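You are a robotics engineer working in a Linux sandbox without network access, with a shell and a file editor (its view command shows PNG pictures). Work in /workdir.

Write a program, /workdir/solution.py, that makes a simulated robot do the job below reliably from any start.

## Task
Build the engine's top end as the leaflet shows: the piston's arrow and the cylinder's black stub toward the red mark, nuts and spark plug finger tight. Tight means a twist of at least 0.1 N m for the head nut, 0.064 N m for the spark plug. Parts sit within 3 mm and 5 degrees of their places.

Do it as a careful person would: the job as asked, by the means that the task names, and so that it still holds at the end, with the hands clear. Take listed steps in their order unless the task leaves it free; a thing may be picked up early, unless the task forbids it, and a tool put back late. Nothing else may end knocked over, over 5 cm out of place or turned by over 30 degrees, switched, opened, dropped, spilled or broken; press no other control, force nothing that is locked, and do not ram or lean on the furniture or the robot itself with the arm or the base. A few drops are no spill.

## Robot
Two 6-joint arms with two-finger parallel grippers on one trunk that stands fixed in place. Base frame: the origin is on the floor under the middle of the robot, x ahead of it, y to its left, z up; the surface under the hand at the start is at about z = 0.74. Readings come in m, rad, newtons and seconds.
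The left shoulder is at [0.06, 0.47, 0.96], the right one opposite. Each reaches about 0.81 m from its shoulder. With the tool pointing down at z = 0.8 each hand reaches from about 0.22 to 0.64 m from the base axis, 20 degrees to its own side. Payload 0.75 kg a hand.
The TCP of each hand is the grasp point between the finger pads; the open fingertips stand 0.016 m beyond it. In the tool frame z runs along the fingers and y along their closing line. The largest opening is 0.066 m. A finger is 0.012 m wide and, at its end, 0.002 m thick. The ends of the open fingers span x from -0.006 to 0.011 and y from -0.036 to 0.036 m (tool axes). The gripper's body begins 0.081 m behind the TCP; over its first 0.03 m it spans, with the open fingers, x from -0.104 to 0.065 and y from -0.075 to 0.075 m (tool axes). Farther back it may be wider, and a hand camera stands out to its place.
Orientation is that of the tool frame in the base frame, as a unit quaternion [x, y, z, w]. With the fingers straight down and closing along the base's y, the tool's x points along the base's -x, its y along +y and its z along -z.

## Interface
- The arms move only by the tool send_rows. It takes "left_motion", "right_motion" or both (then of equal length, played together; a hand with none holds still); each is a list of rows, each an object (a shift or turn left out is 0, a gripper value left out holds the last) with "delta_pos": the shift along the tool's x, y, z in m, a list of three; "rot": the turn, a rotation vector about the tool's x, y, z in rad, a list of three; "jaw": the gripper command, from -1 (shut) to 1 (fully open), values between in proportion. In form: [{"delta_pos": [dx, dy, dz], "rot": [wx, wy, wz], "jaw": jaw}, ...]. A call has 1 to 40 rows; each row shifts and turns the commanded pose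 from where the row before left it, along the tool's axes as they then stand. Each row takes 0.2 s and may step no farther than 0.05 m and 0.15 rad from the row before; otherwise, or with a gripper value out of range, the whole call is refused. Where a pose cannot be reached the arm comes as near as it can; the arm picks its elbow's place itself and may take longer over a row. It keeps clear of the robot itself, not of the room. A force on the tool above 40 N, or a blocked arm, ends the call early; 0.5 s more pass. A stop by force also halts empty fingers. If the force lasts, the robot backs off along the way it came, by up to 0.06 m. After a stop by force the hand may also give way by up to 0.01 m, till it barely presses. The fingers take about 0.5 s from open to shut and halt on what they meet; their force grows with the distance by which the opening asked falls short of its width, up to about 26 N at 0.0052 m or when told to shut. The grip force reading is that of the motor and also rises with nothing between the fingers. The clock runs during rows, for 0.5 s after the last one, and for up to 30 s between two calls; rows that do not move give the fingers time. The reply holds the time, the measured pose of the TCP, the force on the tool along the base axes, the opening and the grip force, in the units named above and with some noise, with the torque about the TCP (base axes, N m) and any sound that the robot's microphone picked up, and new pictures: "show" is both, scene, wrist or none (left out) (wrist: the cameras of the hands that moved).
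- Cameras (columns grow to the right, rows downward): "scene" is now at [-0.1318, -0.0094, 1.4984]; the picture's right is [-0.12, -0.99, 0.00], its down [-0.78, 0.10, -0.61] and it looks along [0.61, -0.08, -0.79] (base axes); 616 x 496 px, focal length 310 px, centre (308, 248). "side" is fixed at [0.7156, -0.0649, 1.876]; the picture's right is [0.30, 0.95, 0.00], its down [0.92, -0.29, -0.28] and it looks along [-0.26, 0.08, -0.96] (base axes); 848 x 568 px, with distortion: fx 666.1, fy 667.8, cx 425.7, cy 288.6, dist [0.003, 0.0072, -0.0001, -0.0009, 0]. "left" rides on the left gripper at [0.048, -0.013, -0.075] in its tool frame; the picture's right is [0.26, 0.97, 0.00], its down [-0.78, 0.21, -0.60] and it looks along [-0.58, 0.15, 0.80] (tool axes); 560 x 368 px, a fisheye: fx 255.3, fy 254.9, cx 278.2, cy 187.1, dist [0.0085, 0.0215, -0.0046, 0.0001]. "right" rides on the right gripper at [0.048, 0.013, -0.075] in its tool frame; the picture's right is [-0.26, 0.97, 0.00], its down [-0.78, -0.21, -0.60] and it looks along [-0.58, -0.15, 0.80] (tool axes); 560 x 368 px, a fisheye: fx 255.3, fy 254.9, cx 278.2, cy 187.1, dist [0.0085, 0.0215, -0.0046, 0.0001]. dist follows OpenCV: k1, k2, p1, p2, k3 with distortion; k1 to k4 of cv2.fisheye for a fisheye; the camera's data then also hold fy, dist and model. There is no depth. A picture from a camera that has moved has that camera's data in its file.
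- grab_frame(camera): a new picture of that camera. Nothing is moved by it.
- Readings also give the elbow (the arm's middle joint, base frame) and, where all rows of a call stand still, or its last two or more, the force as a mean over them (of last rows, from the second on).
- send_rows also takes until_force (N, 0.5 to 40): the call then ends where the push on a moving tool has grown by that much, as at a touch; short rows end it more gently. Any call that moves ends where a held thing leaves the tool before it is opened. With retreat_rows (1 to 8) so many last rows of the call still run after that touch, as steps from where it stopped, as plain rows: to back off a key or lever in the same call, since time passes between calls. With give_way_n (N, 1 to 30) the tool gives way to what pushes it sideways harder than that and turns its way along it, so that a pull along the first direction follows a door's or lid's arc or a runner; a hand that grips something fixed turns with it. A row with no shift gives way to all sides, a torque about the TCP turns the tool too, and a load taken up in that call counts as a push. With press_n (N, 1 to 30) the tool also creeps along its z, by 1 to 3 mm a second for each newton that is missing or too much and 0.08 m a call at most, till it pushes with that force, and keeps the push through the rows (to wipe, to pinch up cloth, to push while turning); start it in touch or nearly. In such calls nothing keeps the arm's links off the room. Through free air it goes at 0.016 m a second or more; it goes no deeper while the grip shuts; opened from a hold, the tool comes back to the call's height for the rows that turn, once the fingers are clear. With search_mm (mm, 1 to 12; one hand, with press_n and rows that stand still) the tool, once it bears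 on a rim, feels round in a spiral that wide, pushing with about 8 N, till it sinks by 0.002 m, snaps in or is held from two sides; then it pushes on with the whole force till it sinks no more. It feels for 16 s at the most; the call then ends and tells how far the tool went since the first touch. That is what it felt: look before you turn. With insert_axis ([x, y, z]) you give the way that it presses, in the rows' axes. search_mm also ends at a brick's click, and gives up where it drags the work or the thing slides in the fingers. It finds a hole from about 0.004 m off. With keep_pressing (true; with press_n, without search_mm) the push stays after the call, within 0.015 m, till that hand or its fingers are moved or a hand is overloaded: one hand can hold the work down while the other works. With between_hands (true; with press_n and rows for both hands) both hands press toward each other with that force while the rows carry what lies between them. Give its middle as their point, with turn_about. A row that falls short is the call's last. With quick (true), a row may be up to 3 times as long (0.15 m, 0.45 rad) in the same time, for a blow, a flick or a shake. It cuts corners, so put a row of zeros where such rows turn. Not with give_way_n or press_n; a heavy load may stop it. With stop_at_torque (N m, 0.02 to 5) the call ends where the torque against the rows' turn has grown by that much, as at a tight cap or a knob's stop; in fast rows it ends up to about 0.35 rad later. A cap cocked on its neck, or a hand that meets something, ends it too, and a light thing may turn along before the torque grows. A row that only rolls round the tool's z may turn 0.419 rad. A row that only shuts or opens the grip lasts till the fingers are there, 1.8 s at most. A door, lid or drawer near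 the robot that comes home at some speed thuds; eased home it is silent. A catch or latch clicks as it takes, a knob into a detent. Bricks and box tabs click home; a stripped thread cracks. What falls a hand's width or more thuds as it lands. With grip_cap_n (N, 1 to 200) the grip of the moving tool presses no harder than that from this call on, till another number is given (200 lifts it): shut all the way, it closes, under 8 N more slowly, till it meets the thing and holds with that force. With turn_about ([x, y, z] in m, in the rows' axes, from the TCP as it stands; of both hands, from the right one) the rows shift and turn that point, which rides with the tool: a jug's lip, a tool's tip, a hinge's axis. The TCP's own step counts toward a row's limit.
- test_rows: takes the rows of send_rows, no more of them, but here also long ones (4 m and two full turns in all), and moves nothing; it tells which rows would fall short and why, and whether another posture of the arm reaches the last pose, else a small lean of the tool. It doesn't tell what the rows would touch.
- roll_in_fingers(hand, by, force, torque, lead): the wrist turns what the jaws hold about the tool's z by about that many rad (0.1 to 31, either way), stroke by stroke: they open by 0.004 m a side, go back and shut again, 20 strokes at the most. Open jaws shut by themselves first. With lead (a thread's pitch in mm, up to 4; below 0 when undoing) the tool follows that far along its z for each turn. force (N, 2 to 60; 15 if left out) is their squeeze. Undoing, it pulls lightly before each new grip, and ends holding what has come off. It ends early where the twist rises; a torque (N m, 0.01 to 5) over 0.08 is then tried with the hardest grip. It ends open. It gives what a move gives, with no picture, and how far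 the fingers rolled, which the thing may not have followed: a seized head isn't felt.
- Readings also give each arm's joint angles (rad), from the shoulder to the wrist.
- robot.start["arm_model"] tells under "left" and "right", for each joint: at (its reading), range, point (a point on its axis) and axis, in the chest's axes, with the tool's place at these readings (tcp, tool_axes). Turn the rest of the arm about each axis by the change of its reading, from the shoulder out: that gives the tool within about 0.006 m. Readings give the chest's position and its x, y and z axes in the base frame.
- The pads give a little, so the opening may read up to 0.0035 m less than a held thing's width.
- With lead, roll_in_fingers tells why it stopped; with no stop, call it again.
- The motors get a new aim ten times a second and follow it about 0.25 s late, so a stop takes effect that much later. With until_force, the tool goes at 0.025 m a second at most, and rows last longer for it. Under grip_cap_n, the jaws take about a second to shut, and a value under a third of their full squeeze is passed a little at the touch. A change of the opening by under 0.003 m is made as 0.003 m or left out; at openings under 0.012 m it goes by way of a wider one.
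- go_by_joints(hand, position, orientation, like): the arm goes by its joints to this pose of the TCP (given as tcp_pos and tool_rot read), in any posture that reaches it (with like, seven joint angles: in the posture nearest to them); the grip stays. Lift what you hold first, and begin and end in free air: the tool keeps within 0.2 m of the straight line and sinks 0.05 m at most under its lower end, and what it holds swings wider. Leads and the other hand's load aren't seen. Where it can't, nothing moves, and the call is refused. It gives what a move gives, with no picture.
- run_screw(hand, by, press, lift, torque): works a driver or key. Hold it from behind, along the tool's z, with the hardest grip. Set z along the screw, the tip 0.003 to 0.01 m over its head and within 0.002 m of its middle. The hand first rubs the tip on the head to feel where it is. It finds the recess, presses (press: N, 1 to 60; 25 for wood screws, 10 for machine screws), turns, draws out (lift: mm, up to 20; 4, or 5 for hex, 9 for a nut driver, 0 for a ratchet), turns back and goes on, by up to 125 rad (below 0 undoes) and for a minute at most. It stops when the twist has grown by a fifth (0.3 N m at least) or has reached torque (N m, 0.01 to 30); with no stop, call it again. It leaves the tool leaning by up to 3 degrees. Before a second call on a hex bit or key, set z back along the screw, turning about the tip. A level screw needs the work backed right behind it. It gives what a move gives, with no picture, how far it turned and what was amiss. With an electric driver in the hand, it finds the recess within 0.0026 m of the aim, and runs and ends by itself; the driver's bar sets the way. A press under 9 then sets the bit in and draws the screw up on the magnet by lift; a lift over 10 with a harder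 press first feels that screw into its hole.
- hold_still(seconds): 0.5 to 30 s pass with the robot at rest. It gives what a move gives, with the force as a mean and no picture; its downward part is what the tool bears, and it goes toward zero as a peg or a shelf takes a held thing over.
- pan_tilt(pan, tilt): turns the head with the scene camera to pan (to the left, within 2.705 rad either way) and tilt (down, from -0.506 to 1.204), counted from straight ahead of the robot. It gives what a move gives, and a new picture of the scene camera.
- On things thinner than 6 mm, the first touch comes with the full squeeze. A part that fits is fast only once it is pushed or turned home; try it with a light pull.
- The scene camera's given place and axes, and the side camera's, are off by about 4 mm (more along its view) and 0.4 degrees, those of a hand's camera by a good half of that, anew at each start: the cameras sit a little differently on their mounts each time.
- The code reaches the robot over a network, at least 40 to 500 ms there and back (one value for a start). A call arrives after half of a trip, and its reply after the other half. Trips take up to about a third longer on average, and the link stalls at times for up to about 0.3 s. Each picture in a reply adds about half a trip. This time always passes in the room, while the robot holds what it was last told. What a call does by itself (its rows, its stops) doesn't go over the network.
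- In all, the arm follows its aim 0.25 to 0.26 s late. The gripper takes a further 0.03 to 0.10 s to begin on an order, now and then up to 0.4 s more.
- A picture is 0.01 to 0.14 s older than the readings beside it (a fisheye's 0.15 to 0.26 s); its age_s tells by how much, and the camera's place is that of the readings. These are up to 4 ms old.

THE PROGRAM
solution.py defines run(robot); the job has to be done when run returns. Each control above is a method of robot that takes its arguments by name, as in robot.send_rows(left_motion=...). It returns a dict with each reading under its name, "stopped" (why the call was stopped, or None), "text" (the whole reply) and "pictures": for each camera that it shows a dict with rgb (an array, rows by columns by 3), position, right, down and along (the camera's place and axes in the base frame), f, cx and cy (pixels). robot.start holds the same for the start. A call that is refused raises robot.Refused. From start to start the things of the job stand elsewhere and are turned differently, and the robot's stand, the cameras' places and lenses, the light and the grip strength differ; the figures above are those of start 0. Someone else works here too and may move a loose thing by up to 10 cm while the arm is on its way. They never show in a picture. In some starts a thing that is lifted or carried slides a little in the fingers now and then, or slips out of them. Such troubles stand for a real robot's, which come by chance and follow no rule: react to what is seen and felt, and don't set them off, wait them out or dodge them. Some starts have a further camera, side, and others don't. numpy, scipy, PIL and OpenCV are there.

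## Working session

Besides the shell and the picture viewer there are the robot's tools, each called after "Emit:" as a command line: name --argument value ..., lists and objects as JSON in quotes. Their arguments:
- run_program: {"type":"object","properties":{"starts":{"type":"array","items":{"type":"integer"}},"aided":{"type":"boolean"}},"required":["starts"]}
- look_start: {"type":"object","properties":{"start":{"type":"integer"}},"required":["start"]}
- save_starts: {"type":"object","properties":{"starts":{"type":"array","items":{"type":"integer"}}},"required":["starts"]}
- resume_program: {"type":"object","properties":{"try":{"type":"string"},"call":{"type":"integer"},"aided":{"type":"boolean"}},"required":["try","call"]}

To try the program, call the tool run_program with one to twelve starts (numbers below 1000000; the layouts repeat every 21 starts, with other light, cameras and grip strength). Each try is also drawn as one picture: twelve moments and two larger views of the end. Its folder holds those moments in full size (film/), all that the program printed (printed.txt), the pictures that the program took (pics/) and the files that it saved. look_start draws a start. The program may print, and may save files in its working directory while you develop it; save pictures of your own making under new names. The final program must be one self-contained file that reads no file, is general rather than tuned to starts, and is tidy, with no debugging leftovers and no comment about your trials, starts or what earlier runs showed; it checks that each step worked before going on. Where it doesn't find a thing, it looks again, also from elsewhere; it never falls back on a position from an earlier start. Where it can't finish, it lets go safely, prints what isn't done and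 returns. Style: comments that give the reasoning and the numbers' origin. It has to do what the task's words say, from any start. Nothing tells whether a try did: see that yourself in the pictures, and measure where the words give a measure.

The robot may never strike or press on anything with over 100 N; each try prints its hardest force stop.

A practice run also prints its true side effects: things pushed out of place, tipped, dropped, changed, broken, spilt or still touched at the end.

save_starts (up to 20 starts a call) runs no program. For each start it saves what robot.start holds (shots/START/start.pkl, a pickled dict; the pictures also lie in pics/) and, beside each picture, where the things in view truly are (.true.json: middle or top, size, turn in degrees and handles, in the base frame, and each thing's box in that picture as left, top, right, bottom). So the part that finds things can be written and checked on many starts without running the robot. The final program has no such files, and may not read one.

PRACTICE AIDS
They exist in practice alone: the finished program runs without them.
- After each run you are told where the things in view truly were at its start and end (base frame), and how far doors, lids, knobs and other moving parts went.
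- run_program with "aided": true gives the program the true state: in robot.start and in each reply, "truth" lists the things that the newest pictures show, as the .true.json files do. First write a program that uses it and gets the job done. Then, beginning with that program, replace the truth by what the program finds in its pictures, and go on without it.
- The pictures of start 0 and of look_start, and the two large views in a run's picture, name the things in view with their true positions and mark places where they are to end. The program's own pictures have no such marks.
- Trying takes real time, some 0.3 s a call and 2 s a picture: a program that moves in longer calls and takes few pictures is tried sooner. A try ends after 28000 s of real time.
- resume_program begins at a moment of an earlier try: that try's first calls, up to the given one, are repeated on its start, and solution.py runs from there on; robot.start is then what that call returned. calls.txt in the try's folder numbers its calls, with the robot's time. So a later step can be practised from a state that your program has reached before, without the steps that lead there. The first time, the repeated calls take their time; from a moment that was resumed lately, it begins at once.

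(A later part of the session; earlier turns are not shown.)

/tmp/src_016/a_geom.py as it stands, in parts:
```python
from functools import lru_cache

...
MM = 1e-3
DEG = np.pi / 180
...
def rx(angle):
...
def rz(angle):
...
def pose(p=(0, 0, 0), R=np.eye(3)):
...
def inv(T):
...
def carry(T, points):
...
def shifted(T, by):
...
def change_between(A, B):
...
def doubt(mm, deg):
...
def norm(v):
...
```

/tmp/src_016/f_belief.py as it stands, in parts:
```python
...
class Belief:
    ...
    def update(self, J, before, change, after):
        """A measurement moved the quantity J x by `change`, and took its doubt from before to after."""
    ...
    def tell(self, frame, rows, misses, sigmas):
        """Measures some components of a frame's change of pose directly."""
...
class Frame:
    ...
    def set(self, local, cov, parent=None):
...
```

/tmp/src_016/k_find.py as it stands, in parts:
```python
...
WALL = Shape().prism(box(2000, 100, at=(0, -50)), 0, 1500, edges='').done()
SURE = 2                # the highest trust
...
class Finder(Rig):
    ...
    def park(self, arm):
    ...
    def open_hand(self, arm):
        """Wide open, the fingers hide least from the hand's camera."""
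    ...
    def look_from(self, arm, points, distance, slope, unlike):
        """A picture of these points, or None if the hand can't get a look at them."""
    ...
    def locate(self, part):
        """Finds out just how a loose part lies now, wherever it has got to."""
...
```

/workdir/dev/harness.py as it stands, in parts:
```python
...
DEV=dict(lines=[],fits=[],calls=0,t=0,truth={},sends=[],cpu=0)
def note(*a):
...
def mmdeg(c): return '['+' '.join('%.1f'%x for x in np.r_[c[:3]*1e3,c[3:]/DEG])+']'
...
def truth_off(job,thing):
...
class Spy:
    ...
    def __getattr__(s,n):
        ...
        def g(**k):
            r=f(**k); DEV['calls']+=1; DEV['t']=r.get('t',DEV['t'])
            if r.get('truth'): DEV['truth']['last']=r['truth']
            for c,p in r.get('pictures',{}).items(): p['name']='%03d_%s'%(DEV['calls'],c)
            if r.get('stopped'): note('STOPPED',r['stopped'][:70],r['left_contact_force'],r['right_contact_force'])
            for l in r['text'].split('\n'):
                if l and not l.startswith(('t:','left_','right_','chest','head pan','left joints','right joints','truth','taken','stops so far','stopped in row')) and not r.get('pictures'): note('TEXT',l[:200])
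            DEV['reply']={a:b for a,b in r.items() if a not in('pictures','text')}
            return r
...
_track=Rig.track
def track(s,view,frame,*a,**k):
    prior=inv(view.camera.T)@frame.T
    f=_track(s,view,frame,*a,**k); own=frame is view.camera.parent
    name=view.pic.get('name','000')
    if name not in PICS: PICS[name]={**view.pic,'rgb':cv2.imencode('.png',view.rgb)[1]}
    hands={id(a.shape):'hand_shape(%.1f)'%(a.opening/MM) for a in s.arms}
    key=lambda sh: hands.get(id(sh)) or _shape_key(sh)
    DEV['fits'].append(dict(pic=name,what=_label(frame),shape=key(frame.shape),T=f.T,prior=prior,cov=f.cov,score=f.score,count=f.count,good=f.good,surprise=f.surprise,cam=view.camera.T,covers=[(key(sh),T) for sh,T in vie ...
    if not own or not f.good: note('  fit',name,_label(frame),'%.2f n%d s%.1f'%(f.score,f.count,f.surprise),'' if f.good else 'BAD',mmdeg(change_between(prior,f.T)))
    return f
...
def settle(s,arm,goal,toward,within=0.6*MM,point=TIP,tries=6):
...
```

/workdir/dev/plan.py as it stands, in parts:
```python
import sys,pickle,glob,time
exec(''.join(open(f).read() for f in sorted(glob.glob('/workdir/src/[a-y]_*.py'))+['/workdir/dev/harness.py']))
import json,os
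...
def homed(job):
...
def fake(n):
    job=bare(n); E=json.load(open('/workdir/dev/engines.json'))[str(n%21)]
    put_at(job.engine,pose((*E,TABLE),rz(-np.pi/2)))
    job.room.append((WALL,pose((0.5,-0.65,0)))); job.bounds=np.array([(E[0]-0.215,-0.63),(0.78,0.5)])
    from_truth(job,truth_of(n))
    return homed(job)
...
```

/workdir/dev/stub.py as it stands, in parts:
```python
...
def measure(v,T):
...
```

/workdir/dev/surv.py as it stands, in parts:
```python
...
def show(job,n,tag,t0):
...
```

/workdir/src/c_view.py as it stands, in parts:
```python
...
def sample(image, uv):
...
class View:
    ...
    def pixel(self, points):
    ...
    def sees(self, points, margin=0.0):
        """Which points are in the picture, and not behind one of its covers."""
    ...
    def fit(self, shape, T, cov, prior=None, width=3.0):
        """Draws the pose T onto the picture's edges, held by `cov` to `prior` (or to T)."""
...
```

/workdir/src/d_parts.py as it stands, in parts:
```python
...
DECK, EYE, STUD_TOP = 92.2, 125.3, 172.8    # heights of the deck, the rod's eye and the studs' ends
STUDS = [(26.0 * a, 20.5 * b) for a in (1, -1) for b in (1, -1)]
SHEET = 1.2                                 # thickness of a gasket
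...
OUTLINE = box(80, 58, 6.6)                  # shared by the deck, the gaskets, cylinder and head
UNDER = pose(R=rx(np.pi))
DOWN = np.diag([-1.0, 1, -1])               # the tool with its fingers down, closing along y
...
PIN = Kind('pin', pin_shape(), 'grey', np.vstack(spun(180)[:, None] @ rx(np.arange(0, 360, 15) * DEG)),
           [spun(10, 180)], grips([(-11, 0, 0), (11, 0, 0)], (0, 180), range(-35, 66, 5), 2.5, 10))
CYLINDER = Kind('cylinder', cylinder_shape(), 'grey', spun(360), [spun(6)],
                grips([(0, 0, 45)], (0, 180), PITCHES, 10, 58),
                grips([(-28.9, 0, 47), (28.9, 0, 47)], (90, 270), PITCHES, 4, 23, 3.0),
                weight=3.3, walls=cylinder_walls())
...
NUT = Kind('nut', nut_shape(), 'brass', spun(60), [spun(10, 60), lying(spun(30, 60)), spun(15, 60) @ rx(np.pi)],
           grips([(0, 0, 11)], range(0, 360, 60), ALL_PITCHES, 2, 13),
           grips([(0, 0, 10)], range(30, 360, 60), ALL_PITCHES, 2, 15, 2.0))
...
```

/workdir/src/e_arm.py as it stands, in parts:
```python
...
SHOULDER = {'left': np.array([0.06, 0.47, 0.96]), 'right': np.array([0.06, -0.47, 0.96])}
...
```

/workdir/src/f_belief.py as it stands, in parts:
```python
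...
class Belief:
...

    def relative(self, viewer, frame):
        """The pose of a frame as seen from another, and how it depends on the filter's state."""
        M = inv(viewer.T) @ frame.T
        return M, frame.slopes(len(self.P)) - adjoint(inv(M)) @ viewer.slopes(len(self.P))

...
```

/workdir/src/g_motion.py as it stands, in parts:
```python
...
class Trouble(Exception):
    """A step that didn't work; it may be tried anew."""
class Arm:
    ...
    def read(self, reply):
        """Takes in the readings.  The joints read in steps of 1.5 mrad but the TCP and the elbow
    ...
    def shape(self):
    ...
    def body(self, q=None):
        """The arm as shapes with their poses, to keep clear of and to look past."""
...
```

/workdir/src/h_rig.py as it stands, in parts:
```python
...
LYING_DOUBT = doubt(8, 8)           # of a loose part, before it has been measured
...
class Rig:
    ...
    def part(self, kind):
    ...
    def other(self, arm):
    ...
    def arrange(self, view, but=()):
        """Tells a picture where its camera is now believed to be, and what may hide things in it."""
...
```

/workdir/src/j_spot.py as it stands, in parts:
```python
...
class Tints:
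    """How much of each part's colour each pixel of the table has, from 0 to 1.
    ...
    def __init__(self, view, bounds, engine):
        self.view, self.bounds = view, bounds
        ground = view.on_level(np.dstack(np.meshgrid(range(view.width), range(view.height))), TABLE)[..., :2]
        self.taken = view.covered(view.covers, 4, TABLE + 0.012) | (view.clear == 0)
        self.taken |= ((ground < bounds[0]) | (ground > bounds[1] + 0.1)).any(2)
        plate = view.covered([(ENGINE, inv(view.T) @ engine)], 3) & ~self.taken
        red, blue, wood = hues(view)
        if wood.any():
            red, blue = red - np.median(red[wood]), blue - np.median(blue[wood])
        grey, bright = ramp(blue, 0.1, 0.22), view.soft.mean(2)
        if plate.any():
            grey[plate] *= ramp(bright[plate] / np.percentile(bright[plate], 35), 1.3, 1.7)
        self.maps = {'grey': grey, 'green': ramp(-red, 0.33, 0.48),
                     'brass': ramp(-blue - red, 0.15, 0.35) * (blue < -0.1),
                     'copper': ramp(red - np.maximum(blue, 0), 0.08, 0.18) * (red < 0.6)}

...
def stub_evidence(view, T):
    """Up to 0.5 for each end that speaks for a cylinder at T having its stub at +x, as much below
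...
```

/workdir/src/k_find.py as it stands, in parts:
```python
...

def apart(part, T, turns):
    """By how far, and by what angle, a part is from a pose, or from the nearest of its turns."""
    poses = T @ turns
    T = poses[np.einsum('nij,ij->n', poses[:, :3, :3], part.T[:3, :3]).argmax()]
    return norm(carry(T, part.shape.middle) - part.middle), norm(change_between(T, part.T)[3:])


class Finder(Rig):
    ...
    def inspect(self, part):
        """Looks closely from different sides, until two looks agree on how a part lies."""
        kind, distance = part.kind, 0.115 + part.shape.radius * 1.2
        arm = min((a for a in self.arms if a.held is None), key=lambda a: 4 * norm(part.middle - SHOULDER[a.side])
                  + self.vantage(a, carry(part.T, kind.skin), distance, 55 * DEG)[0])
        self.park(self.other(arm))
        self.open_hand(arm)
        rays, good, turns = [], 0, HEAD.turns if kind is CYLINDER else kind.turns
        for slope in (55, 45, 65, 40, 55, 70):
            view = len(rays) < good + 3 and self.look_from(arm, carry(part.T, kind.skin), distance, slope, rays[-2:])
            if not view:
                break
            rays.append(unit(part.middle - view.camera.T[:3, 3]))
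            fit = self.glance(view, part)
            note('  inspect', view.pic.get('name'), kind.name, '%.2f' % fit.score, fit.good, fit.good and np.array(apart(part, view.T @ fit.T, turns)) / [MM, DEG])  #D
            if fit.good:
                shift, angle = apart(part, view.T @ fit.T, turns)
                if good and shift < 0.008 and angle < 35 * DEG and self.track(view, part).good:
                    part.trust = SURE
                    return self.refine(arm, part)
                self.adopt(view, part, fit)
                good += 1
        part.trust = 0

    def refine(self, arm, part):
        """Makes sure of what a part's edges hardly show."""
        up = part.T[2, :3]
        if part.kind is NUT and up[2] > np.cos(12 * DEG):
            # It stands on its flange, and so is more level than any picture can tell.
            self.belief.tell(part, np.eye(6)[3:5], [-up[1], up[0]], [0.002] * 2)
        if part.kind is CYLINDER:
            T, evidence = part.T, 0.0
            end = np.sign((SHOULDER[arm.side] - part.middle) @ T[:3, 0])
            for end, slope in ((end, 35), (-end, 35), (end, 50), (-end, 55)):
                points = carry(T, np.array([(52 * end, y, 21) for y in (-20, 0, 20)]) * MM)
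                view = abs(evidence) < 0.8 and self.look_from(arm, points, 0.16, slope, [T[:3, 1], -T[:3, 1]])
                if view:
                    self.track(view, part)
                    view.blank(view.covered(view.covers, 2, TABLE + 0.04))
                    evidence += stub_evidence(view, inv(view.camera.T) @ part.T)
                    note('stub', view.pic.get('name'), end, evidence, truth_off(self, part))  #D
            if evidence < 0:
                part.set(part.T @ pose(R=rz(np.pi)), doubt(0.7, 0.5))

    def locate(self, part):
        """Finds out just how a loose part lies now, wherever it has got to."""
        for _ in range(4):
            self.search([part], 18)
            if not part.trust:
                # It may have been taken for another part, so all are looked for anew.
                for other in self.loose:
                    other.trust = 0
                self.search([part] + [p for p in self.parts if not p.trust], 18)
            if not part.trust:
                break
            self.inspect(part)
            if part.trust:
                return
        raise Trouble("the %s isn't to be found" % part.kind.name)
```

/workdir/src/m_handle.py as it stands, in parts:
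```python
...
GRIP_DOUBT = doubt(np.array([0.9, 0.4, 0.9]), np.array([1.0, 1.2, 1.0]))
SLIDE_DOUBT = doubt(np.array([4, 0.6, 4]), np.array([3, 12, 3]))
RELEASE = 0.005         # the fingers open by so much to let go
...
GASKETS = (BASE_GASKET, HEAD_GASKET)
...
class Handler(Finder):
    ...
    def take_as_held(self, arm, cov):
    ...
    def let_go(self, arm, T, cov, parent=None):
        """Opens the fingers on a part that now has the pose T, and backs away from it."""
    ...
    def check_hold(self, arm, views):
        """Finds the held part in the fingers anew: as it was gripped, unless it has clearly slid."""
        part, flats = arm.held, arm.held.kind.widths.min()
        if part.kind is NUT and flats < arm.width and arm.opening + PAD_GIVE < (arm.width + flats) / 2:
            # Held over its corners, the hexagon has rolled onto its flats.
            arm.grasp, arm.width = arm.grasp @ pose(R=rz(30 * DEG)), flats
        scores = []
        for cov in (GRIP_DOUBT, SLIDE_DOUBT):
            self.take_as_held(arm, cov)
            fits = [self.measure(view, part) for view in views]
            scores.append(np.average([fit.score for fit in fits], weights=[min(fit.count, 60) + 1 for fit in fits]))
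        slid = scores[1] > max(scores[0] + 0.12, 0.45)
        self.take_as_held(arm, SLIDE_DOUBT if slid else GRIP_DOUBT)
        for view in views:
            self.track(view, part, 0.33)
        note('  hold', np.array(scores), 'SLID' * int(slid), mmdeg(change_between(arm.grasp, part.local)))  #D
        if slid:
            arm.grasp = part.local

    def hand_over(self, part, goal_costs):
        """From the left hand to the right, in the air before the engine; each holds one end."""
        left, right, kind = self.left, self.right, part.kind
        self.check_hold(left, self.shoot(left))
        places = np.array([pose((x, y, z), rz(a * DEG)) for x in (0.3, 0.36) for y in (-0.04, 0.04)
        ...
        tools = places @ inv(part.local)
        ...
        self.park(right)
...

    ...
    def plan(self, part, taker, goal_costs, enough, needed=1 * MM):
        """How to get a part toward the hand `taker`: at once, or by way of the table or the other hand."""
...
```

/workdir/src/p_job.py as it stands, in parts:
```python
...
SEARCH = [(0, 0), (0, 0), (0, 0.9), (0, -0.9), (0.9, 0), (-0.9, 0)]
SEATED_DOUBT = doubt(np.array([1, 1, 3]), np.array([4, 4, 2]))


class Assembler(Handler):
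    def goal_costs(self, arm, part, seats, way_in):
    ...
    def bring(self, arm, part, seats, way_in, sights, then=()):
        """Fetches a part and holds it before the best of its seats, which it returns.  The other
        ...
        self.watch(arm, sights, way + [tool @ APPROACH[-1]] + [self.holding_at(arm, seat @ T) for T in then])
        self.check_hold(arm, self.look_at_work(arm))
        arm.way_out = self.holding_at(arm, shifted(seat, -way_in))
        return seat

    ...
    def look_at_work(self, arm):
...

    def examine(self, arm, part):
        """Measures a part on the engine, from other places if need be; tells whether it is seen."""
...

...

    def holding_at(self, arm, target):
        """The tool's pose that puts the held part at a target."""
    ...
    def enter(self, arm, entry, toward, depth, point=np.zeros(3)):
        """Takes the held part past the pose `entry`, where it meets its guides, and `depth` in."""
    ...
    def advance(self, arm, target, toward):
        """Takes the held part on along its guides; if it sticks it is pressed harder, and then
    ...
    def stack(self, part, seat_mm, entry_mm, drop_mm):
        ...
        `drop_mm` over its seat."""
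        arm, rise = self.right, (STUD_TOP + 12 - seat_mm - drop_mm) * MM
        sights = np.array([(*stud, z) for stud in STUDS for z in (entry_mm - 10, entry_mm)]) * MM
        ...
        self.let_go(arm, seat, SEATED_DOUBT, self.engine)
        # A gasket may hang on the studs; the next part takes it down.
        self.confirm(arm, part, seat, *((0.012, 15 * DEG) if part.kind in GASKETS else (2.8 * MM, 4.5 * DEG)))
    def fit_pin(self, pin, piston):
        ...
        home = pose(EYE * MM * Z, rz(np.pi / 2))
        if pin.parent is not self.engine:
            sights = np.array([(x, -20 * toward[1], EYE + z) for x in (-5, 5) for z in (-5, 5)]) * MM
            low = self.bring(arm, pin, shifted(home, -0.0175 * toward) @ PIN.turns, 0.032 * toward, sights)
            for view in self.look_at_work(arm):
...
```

```bash
cd /workdir; python - <<'EOF'
import re
def sub(f,a,b,cnt=1):
    s=open('src/'+f).read(); assert s.count(a)>=1,(f,a); assert cnt!=1 or s.count(a)==1,(f,a,s.count(a)); open('src/'+f,'w').write(s.replace(a,b))
sub('a_geom.py','from functools import lru_cache','from contextlib import contextmanager\nfrom functools import lru_cache')
sub('f_belief.py','''    def relative(self, viewer, frame):''','''    @contextmanager
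    def supposing(self):
        """What is taken in meanwhile is forgotten again."""
        P, states = self.P.copy(), [dict(vars(member)) for member in self.members]
        yield
        self.P = P
        for member, state in zip(self.members, states):
            vars(member).update(state)

    def relative(self, viewer, frame):''')
sub('j_spot.py','((ground < bounds[0]) | (ground > bounds[1] + 0.1))','((ground < bounds[0] - 0.01) | (ground > bounds[1] + 0.1))')
sub('k_find.py','return self.refine(arm, part)','return self.refine(arm, part, view)')
s=open('src/k_find.py').read()
a=s.index('    def refine(self'); b=s.index('    def locate(self')
s=s[:a]+'''    def stub_side(self, view, cylinder):
        self.arrange(view, [cylinder])
        return stub_evidence(view, inv(view.T) @ cylinder.T)

    def refine(self, arm, part, view):
        """Makes sure of what a part's edges hardly show."""
        up = part.T[2, :3]
        if part.kind is NUT and up[2] > np.cos(12 * DEG):
            # It stands on its flange, and so is more level than any picture can tell.
            self.belief.tell(part, np.eye(6)[3:5], [-up[1], up[0]], [0.002] * 2)
        if part.kind is CYLINDER:
            T, evidence = part.T, self.stub_side(view, part)
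            end = np.sign((SHOULDER[arm.side] - part.middle) @ T[:3, 0])
            for end, slope in ((end, 65), (-end, 65), (end, 45), (-end, 45), (end, 80)):
                points = carry(T, np.array([(end * x, 0, 21) for x in (45, 58)]) * MM)
                # Seen from across its length, the stub stands out from the body.
                view = abs(evidence) < 0.8 and self.look_from(arm, points, 0.16, slope, [3 * T[:3, 0], -3 * T[:3, 0]])
                if view:
                    self.track(view, part)
                    evidence += self.stub_side(view, part)
                    note('stub', view.pic.get('name'), end, evidence, truth_off(self, part))  #D
            if evidence < 0:
                part.set(part.T @ HALF_TURN, doubt(0.7, 0.5))

'''+s[b:]
open('src/k_find.py','w').write(s)
sub('d_parts.py','UNDER = pose(R=rx(np.pi))','UNDER, HALF_TURN = pose(R=rx(np.pi)), pose(R=rz(np.pi))')
sub('m_handle.py','SLIDE_DOUBT = doubt(np.array([4, 0.6, 4]), np.array([3, 12, 3]))','SLIDE_DOUBT = doubt(np.array([4, 0.4, 4]), np.array([2, 12, 2]))')
s=open('src/m_handle.py').read()
a=s.index('        scores = []\n'); b=s.index('    def hand_over(self')
s=s[:a]+'''
        def suppose(cov, order):
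            self.take_as_held(arm, cov)
            for view in order:
                self.track(view, part, 0.33)

        def support(guess):
            """How well one and the same pose fits all pictures; glare may mislead in one."""
            with self.belief.supposing():
                suppose(*guess)
                fits = [self.measure(view, part) for view in views]
            return np.average([fit.score for fit in fits], weights=[min(fit.count, 60) + 1 for fit in fits])

        guesses = [(GRIP_DOUBT, views), (SLIDE_DOUBT, views), (SLIDE_DOUBT, views[::-1])][:1 + len(views)]
        DEV['quiet'] = True  #D
        scores = np.array([support(guess) for guess in guesses])
        DEV['quiet'] = False  #D
        slid = scores.max() > max(scores[0] + 0.12, 0.45)
        suppose(*guesses[scores.argmax() * slid])
        note('  hold', scores, 'SLID' * int(slid), mmdeg(change_between(arm.grasp, part.local)))  #D
        if slid:
            arm.grasp = part.local

'''+s[b:]
open('src/m_handle.py','w').write(s)

s=open('src/p_job.py').read()
a=s.index('    def examine(self'); b=s.index('    def holding_at(self')
s=s[:a]+'''    def sighted(self, view, part):
        """Measures a part on the engine.  A gasket has the outline of what it lies on, so its colour
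        must be there too; the pin's few edges are spoilt by glare."""
        if part.kind in GASKETS:
            self.arrange(view, [part])
            face = carry(inv(view.T) @ part.T, GASKET_FACE)
            face = view.pixel(face[view.sees(face, 1 * MM)])
            tint = Tints(view, self.bounds, self.engine.T).maps[part.kind.colour].astype(np.float32)
            note('  colour', view.pic.get('name'), len(face), len(face) and sample(tint, face).mean())  #D
            if len(face) < 20 or sample(tint, face).mean() < 0.25:
                return False
        return self.track(view, part, 0.33 if part.kind is PIN else 0.4).good

    def examine(self, arm, part):
        """The pictures in which a part on the engine is seen, from other places if need be."""
        views = [view for view in self.look_at_work(arm) if self.sighted(view, part)]
        rays = []
        for slope in (35, 15, 55):
            if views:
                break
            self.park(self.other(arm))
            self.open_hand(arm)
            view = self.look_from(arm, carry(part.T, part.kind.skin), 0.115 + part.shape.radius, slope, rays)
            if view:
                rays.append(view.camera.T[:3, 2])
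                self.track(view, self.engine, 0.38)
                views = [view] * self.sighted(view, part)
        return views

    def check_stub(self, part, views):
        """Up here the cylinder's stub stands out clearly; if it is at the other end, so it is noted."""
        if part.kind is CYLINDER:  #D
            note('stub check', [self.stub_side(view, part) for view in views])  #D
        if part.kind is CYLINDER and sum(self.stub_side(view, part) for view in views) < -0.4:
            part.local = part.local @ HALF_TURN
            if part.parent in self.arms:
                part.parent.grasp = part.parent.grasp @ HALF_TURN
            raise Trouble('the cylinder is the wrong way round')

    def confirm(self, arm, part, seat, shift, angle):
        """Makes sure that a part that was let go is within this shift and angle of its seat."""
        views = self.examine(arm, part)
        if not views:
            part.set(part.T, LYING_DOUBT)
            part.trust = 0
            raise Trouble("the %s isn't to be seen on the engine" % part.kind.name)
        self.check_stub(part, views)
        off = apart(part, self.engine.T @ seat, part.kind.turns)
        note('placed', mmdeg(change_between(seat, part.local)), truth_off(self, part))  #D
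        if off[0] > shift or off[1] > angle:
            raise Trouble('the %s is %.1f mm and %.0f degrees off its seat'
                          % (part.kind.name, off[0] / MM, off[1] / DEG))

    def fell_into_place(self, arm, part, seat):
        """Whether a part that was lost over the engine has come to rest on its seat."""
        lost = part.T
        if part.trust or norm((part.middle - self.engine.T[:3, 3])[:2]) > 0.06:
            return False
        seat = inv(self.engine.T) @ nearest(self.engine.T @ seat @ part.kind.turns, lost)
        part.set(seat, SEATED_DOUBT, self.engine)
        part.trust = SURE
        if not self.examine(arm, part):
            part.set(lost, LYING_DOUBT)
            part.trust = 0
        return part.trust > 0

'''+s[b:]
a=s.index('        arm, rise = self.right, (STUD_TOP + 12'); b=s.index('        # A gasket may hang')
s=s[:a]+'''        arm, seat, rise = self.right, pose(seat_mm * MM * Z), (STUD_TOP + 12 - seat_mm - drop_mm) * MM
        if not self.fell_into_place(arm, part, seat):
            sights = np.array([(*stud, z) for stud in STUDS for z in (entry_mm - 10, entry_mm)]) * MM
            low = self.bring(arm, part, shifted(seat, drop_mm * MM * Z) @ part.kind.turns, -rise * Z, sights)
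            seat = shifted(low, -drop_mm * MM * Z)
            self.settle(arm, arm.way_out, -Z, 2 * MM, tries=3)
            self.enter(arm, shifted(seat, (entry_mm - seat_mm) * MM * Z), -Z, 0.008)
            self.advance(arm, low, -Z)
            note('sunk', mmdeg(change_between(self.engine.T @ seat, part.T)), truth_off(self, part))  #D
            self.let_go(arm, seat, SEATED_DOUBT, self.engine)
'''+s[b:]
s=s.replace('''        if pin.parent is not self.engine:
            sights''','''        started = shifted(home, -0.0175 * toward)
        if pin.parent is not self.engine and not self.fell_into_place(arm, pin, started):
            sights''').replace('self.bring(arm, pin, shifted(home, -0.0175 * toward) @ PIN.turns','self.bring(arm, pin, started @ PIN.turns')
s=s.replace('''        self.check_hold(arm, self.look_at_work(arm))
        arm.way_out = self.holding_at(arm, shifted(seat, -way_in))
''','''        views = self.look_at_work(arm)
        self.check_hold(arm, views)
        self.check_stub(part, views)
        arm.way_out = self.holding_at(arm, shifted(seat, -way_in))
''')
s=s.replace('''SEATED_DOUBT = doubt(np.array([1, 1, 3]), np.array([4, 4, 2]))
''','''SEATED_DOUBT = doubt(np.array([1, 1, 3]), np.array([4, 4, 2]))
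GASKET_FACE = np.array([(x, y, SHEET) for x in range(-35, 36, 5) for y in range(-25, 26, 5)
                        if np.hypot(x, y) > 21 and np.hypot(abs(x) - 26, abs(y) - 20.5) > 6]) * MM
''')
open('src/p_job.py','w').write(s)
sub('k_find.py','''def apart(part, T, turns):
    """By how far, and by what angle, a part is from a pose, or from the nearest of its turns."""
    poses = T @ turns
    T = poses[np.einsum('nij,ij->n', poses[:, :3, :3], part.T[:3, :3]).argmax()]
''','''def nearest(poses, T):
    """The one of these poses that is turned least from T."""
    return poses[np.einsum('nij,ij->n', poses[:, :3, :3], T[:3, :3]).argmax()]


def apart(part, T, turns):
    """By how far, and by what angle, a part is from a pose, or from the nearest of its turns."""
    T = nearest(T @ turns, part.T)
''')
s=open('dev/harness.py').read()
s=s.replace('''def track(s,view,frame,*a,**k):
''','''def track(s,view,frame,*a,**k):
    if DEV.get('quiet'): return _track(s,view,frame,*a,**k)
''').replace("'truth','taken','stops so far'","'truth','taken','stops so far','stops so far'")
open('dev/harness.py','w').write(s)
EOF
grep -n "stops so far" dev/harness.py | cut -c1-200; sed -n 38,50p dev/plan.py; dev/build.sh 12; cat dev/stub.py | head -30
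```

```text
29:                if l and not l.startswith(('t:','left_','right_','chest','head pan','left joints','right joints','truth','taken','stops so far','stops so far','stopped in row')) and not r.get('pict
    for p,(T,_) in zip(job.parts,L['parts']):
        if p.kind is NUT and T[2,2]>0.95: T=pose(T[:3,3],rz(heading(T[:3,0])))
        put_at(p,T)
    tr=[t for t in truth_of(n) if t['name']=='finned cylinder']; c=job.part(CYLINDER)
    if tr and abs(wrap(heading(c.T[:3,0])-tr[0]['yaw']*DEG))>2: c.local=c.local@pose(R=rz(np.pi))
    job.room.append((WALL,L['wall'])); job.bounds=L['bounds']; return homed(job)
2664 solution.py
exec(open('/workdir/dev/det.py').read())
BODY=Shape().prism(box(82,60,6),-1,55).done()
def measure(v,T):
    out=[]; eye=inv(T)[:3,3]
    for e in (1,-1):
        lv=[]
        for xs in (np.arange(42,48.6,.5),np.arange(54,62,.5)):
            P=np.array([(e*x,*p) for x in xs for d in (4,8,12,16) for p in ring(d,int(1.5*d),(0,20.5))])*MM
            uv=v.pixel(carry(T,P)); ok=v.shows(uv)&~BODY.hides(eye,eye+2*(P-eye),0.0)
            for sh,W in v.covers: ok&=~sh.hides(inv(W)[:3,3],carry(inv(W)@T,P),0.002)
            px=np.unique(np.rint(uv[ok]).astype(int),axis=0); b=v.soft[px[:,1],px[:,0]].mean(1)
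            lv.append((len(px),np.median(b) if len(px) else 0,np.percentile(b,80) if len(px) else 0))
        out.append((lv[0][0],lv[1][0],lv[0][1],lv[1][2]))
    return out
rows=[]
for r in sorted(glob.glob('runs/01[3456]_*')):
    D=load(r[5:])
    for f in D['fits']:
        if f['what']=='cylinder' and f['good'] and 'scene' not in f['pic']:
            t=[t for t in f['truth'] if t['name']=='finned cylinder']
            if not t: continue
            W=f['cam']@f['T']; s=np.cos(heading(W[:3,0])-t[0]['yaw']*DEG)
            v=view_of(D,f['pic']); v.T=f['cam']; v.covers=[(eval(k),T) for k,T in f['covers'] if k]
            for e,m in zip((1,-1),measure(v,f['T'])):
                if m[0] and m[1]: rows.append((r[5:],f['pic'],f['held'],W[2,3]>0.8,e*s>0,*m))
for high in (False,True):
 for has in (True,False):
  for lo,hi in ((0,10),(10,25),(25,60),(60,1e9)):
    R=[x for x in rows if x[4]==has and lo<=x[5]<hi and x[3]==high]
    if R: print(high,has,lo,len(R),np.percentile([np.log(x[8]/x[7]) for x in R],[0,2,10,50,90,98,100]).round(2))
```

```bash
cd /workdir; python - <<'EOF'
s=open('dev/plan.py').read()
s=s.replace("job.room.append((WALL,pose((0.5,-0.65,0)))); job.bounds=np.array([(E[0]-0.215,-0.63),(0.78,0.5)])","job.room.append((WALL,pose((0.5,E[1]-0.595,0)))); job.bounds=np.array([(E[0]-0.203,E[1]-0.575),(0.78,0.5)])")
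s=s.replace("job.room.append((WALL,L['wall'])); job.bounds=L['bounds']; return homed(job)","E=job.engine.T[:2,3]; job.room.append((WALL,pose((0.5,E[1]-0.595,0)))); job.bounds=np.array([(E[0]-0.203,E[1]-0.575),(0.78,0.5)]); return homed(job)")
open('dev/plan.py','w').write(s)
EOF
sed -i 's/awk -v a=$2 -v b=$3 .$1>=a && $1<=b. /&/; s/| cut -c1-/| grep -v "stops so far" | cut -c1-/' dev/n.sh; cat dev/n.sh
export OMP_NUM_THREADS=1; (python dev/plancheck.py 0 1 2 3 4 5 6 7 8 9 10 > /tmp/pc1.txt 2>&1 &); python dev/plancheck.py 11 12 13 14 15 16 17 18 19 20 > /tmp/pc2.txt 2>&1; sleep 20; cat /tmp/pc1.txt /tmp/pc2.txt | cut -c1-330
```

```text
#!/bin/bash
# n.sh run from to [all]
awk -v a=$2 -v b=$3 '$1>=a && $1<=b' /workdir/runs/$1/notes.txt | if [ -n "$4" ]; then grep -v "fit.*\(board\|hand [a-z]* 0\)"; else grep -v "  fit\|settle\|  hold"; fi | grep -v "stops so far" | cut -c1-${W:-200}
0 19s baseg:1.5/2.0-over piston:2.9/5.7-relayl pin:0.2/1.2 cylind:0.5/5.9-relayl headg:0.7/1.2 head:0.3/0.9 nut:0.3/1.1(0.6 L1 p40) nut:0.3/1.7(0.8 L1 p45) nut:0.1/7.7(0.4 L1 p25) nut:1.5/7.1-relayr(2.0 L0 p35) plug:0.4/3.9(0.6 L1 p40)
1 7s baseg:1.5/2.0-over piston:2.7/3.1 pin:0.2/1.2 cylind:0.4/2.3-relayl headg:0.6/1.0 head:0.2/1.2 nut:0.2/1.0(0.6 L1 p35) nut:0.2/1.2(0.7 L1 p40) nut:0.0/0.8(0.4 L1 p20) nut:1.2/2.7(1.4 L1 p45) plug:0.2/3.6(0.4 L1 p40)
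2 11s baseg:2.5/2.0-over piston:3.1/3.5 FB pin:0.4/inf FB cylind:4.7/19.9-relayr headg:2.2/3.2 head:2.1/10.9-relayr nut:2.1/2.9(2.1 L0 p45) nut:2.1/3.0(2.2 L0 p45) nut:1.5/2.4(1.9 L0 p35) nut:2.2/3.2(2.7 L0 p50) plug:1.9/5.4-relayr(1.9 L0 p45)
3 8s baseg:1.6/2.0-over piston:2.8/3.8-relayr pin:0.8/1.9 FB cylind:0.6/18.5-relayl headg:0.7/1.2 head:0.3/1.4 nut:0.3/1.1(0.8 L1 p40) nut:0.3/1.4(0.7 L1 p40) nut:0.0/0.7(0.4 L1 p25) nut:1.1/2.8(1.3 L1 p45) plug:0.2/3.0(0.3 L1 p40)
4 7s baseg:1.6/2.1-over piston:2.8/4.6 pin:0.8/1.7 cylind:0.6/3.0-relayl headg:0.7/1.2 head:0.3/0.9 nut:0.3/1.2(0.8 L1 p40) nut:0.3/1.2(0.7 L1 p40) nut:0.0/0.7(0.4 L1 p25) nut:1.1/3.5(1.3 L1 p45) plug:0.2/3.3(0.3 L1 p40)
5 8s baseg:1.5/2.0-over piston:2.9/4.2-relayl pin:0.2/0.9 cylind:0.5/3.5-relayl headg:0.7/1.2 head:0.3/0.8 nut:0.3/1.1(0.7 L1 p40) nut:0.3/1.1(0.8 L1 p45) nut:0.1/0.8(0.4 L1 p25) nut:1.5/2.4(2.0 L0 p35) plug:0.4/5.5-relayr(0.5 L1 p40)
6 7s baseg:1.5/2.0-over piston:2.9/4.1-relayr pin:0.2/1.1 cylind:0.5/2.6-relayl headg:0.7/1.2 head:0.2/0.7 nut:0.2/1.1(0.7 L1 p35) nut:0.3/1.4(0.8 L1 p45) nut:0.1/0.8(0.4 L1 p25) nut:1.5/3.1(2.0 L1 p45) plug:0.4/3.5(0.5 L1 p40)
7 12s baseg:1.5/2.0-over piston:2.9/4.3-relayl pin:0.2/1.1 cylind:0.5/4.4-relayl headg:0.6/1.1 head:0.2/11.8 nut:0.2/1.2(0.6 L1 p35) nut:0.2/1.1(0.8 L1 p40) nut:0.0/0.7(0.4 L1 p25) nut:1.5/2.9(1.7 L1 p45) plug:0.3/3.0-relayr(0.4 L1 p40)
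8 21s baseg:0.9/2.0-over piston:0.3/1.6-relayr pin:0.9/1.8 cylind:0.1/2.7-relayl headg:0.4/0.6 head:0.1/7.1 nut:0.0/0.6(0.3 L1 p10) nut:0.0/2.6(0.3 L1 p10) nut:0.0/0.7(0.2 L1 p0) nut:0.0/0.8(0.5 L1 p25) plug:0.0/2.6(0.0 L1 p15)
9 12s baseg:1.5/2.0-over piston:2.9/4.1-relayl pin:0.2/0.9 cylind:0.5/2.4-relayl headg:0.6/1.1 head:0.2/0.7 nut:0.2/1.1(0.6 L1 p35) nut:0.2/1.1(0.8 L1 p40) nut:0.1/0.8(0.4 L1 p25) FB nut:1.5/5.8(1.7 L1 p45) plug:0.3/3.6(0.4 L1 p40)
10 13s baseg:0.9/2.0-over piston:0.3/2.9-relayr pin:0.9/1.7 cylind:0.1/2.6-relayl headg:0.4/0.6 head:0.1/0.6 nut:0.0/0.7(0.3 L1 p10) nut:0.0/0.6(0.3 L1 p10) nut:0.0/0.8(0.2 L1 p0) nut:0.0/5.0-relayr(0.4 L1 p25) plug:0.0/3.6(0.0 L1 p15)
11 8s baseg:1.5/2.0-over piston:2.9/4.0-relayl pin:0.2/2.1 cylind:0.5/6.4-relayr headg:0.6/1.1 head:0.2/0.8 nut:0.2/1.1(0.6 L1 p35) nut:0.2/1.1(0.8 L1 p40) nut:0.0/0.8(0.4 L1 p25) nut:1.5/2.4(1.7 L1 p45) plug:0.3/2.5(0.4 L1 p40)
12 18s baseg:0.9/2.1-over piston:0.4/1.8 pin:0.9/3.7 cylind:0.1/2.0-relayl headg:0.4/0.7 head:0.1/0.6 nut:0.0/0.7(0.3 L1 p10) nut:0.0/5.5(0.3 L1 p10) nut:0.0/3.1(0.2 L1 p0) nut:0.0/3.4(0.5 L1 p30) plug:0.0/3.4(0.0 L1 p20)
13 13s baseg:1.5/2.0-over piston:2.9/4.1-relayl pin:0.2/1.1 cylind:0.5/2.5-relayr headg:0.6/1.1 head:0.2/0.7 nut:0.2/1.0(0.6 L1 p35) nut:0.2/1.1(0.8 L1 p40) nut:0.0/1.2(0.4 L1 p25) nut:1.5/6.1(1.7 L1 p45) plug:0.3/3.1(0.4 L1 p40)
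14 9s baseg:1.2/2.0-over piston:1.1/2.4-relayl pin:0.3/1.1 cylind:0.2/0.9 headg:0.5/0.8 head:0.1/0.7 nut:0.0/0.7(0.4 L1 p25) nut:0.1/0.8(0.4 L1 p25) nut:0.0/0.6(0.3 L1 p5) nut:0.2/3.2(0.6 L1 p35) plug:0.0/3.9(0.1 L1 p30)
15 10s baseg:1.2/2.0-over piston:1.1/2.1-relayr pin:0.3/1.2 cylind:0.2/2.4-relayl headg:0.5/0.9 head:0.1/0.6 nut:0.0/0.7(0.4 L1 p25) nut:0.1/0.7(0.4 L1 p25) nut:0.0/0.6(0.3 L1 p10) nut:0.2/1.1(0.6 L1 p35) plug:0.0/3.5(0.1 L1 p30)
16 12s baseg:0.9/2.0-over piston:0.2/3.9-relayr pin:0.9/5.0 cylind:0.1/1.9 headg:0.3/0.6 head:0.1/0.5 nut:0.0/0.6(0.3 L1 p5) nut:0.0/0.6(0.2 L1 p5) nut:0.0/0.5(0.2 L1 p0) nut:0.0/2.9(0.4 L1 p20) plug:0.0/3.2(0.0 L1 p15)
17 12s baseg:2.3/2.0-over piston:3.1/4.1-relayr pin:0.4/1.6 FB cylind:3.8/inf headg:2.0/3.0 FB head:1.7/11.6 nut:2.0/2.8(2.1 L0 p45) nut:2.0/2.9(2.2 L0 p45) nut:1.5/2.4(1.7 L1 p45) nut:2.1/3.4(2.6 L0 p50) FB plug:1.9/8.4-relayr(1.9 L0 p45)
18 12s baseg:1.5/2.0-over piston:2.9/4.1 pin:0.2/1.4 cylind:0.5/2.4-relayl headg:0.6/1.1 head:0.2/7.4 nut:0.2/1.3(0.6 L1 p35) nut:0.2/1.1(0.8 L1 p40) nut:0.0/0.7(0.4 L1 p25) nut:1.5/2.4(1.7 L1 p45) plug:0.3/2.5(0.4 L1 p40)
19 7s baseg:1.5/2.1-over piston:2.9/4.1 pin:0.2/1.3 cylind:0.5/2.5-relayl headg:0.6/1.1 head:0.2/1.4 nut:0.2/1.0(0.6 L1 p35) nut:0.2/1.1(0.8 L1 p40) nut:0.0/0.7(0.4 L1 p25) nut:1.5/2.5(1.7 L1 p45) plug:0.3/2.5-relayr(0.4 L1 p40)
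20 17s baseg:1.5/2.0-over piston:2.7/3.9-relayr pin:0.8/1.8 cylind:0.5/11.0-relayl headg:0.7/1.2 head:0.3/0.8 nut:0.2/1.0(0.7 L1 p40) nut:0.2/1.0(0.6 L1 p40) nut:0.0/6.9(0.4 L1 p20) nut:0.9/8.6-relayl(1.1 L1 p45) FB plug:0.1/4.4(0.2 L1 p40)
```

```bash
cd /workdir; cat dev/det.py | head -40
```

```text
exec(open('/workdir/dev/plan.py').read()); exec('def load'+open('/workdir/dev/ov.py').read().split("if __name__")[0].split('def load')[1])
def prep(run):
    D=load(run); n=int(run.split('start')[1]); job=bare(n%21)
    f=[f for f in D['fits'] if f['what']=='engine' and f['good'] and f['pic']<'024'][-1]; E=f['cam']@f['T']
    put_at(job.engine,pose((*E[:2,3],TABLE),rz(heading(E[:3,0]))),flat_doubt(1,0.3)); job.bounds=np.array([(0.25,-0.63),(0.78,0.5)])
    truth={}
    for f in D['fits']:
        if f['pic']<'055':
            for t in f['truth'] or []: truth[(t['name'],)+tuple(np.round(t['centre'],2))]=t
    return D,job,list(truth.values())
def pose_view(D,job,name):
    f=[f for f in D['fits'] if f['pic']==name][-1]; v=view_of(D,name); v.name=name
    for a in job.arms: a.error[:]=0; a.q=job.home(a); a._pose=None; job.belief.forget(a,np.diag(np.r_[SLOP,SAG*0+1e-6,SLOP]**2))
    if 'scene' in name: v.camera=Frame(job.belief,f['cam'],doubt(3,0.4))
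    else:
        a=getattr(job,name.split('_')[1]); h=[g for g in D['fits'] if g['pic']==name and g['what']=='hand '+a.side]
        if h: a.camera.set(inv(h[0]['T']),doubt(0.2,0.1),a); a.opening=float(h[0]['shape'][11:-1])*MM
        a.q=joints_for(a.side,f['cam']@inv(a.camera.local)); a._pose=None; v.camera=a.camera
    job.arrange(v); return v
```

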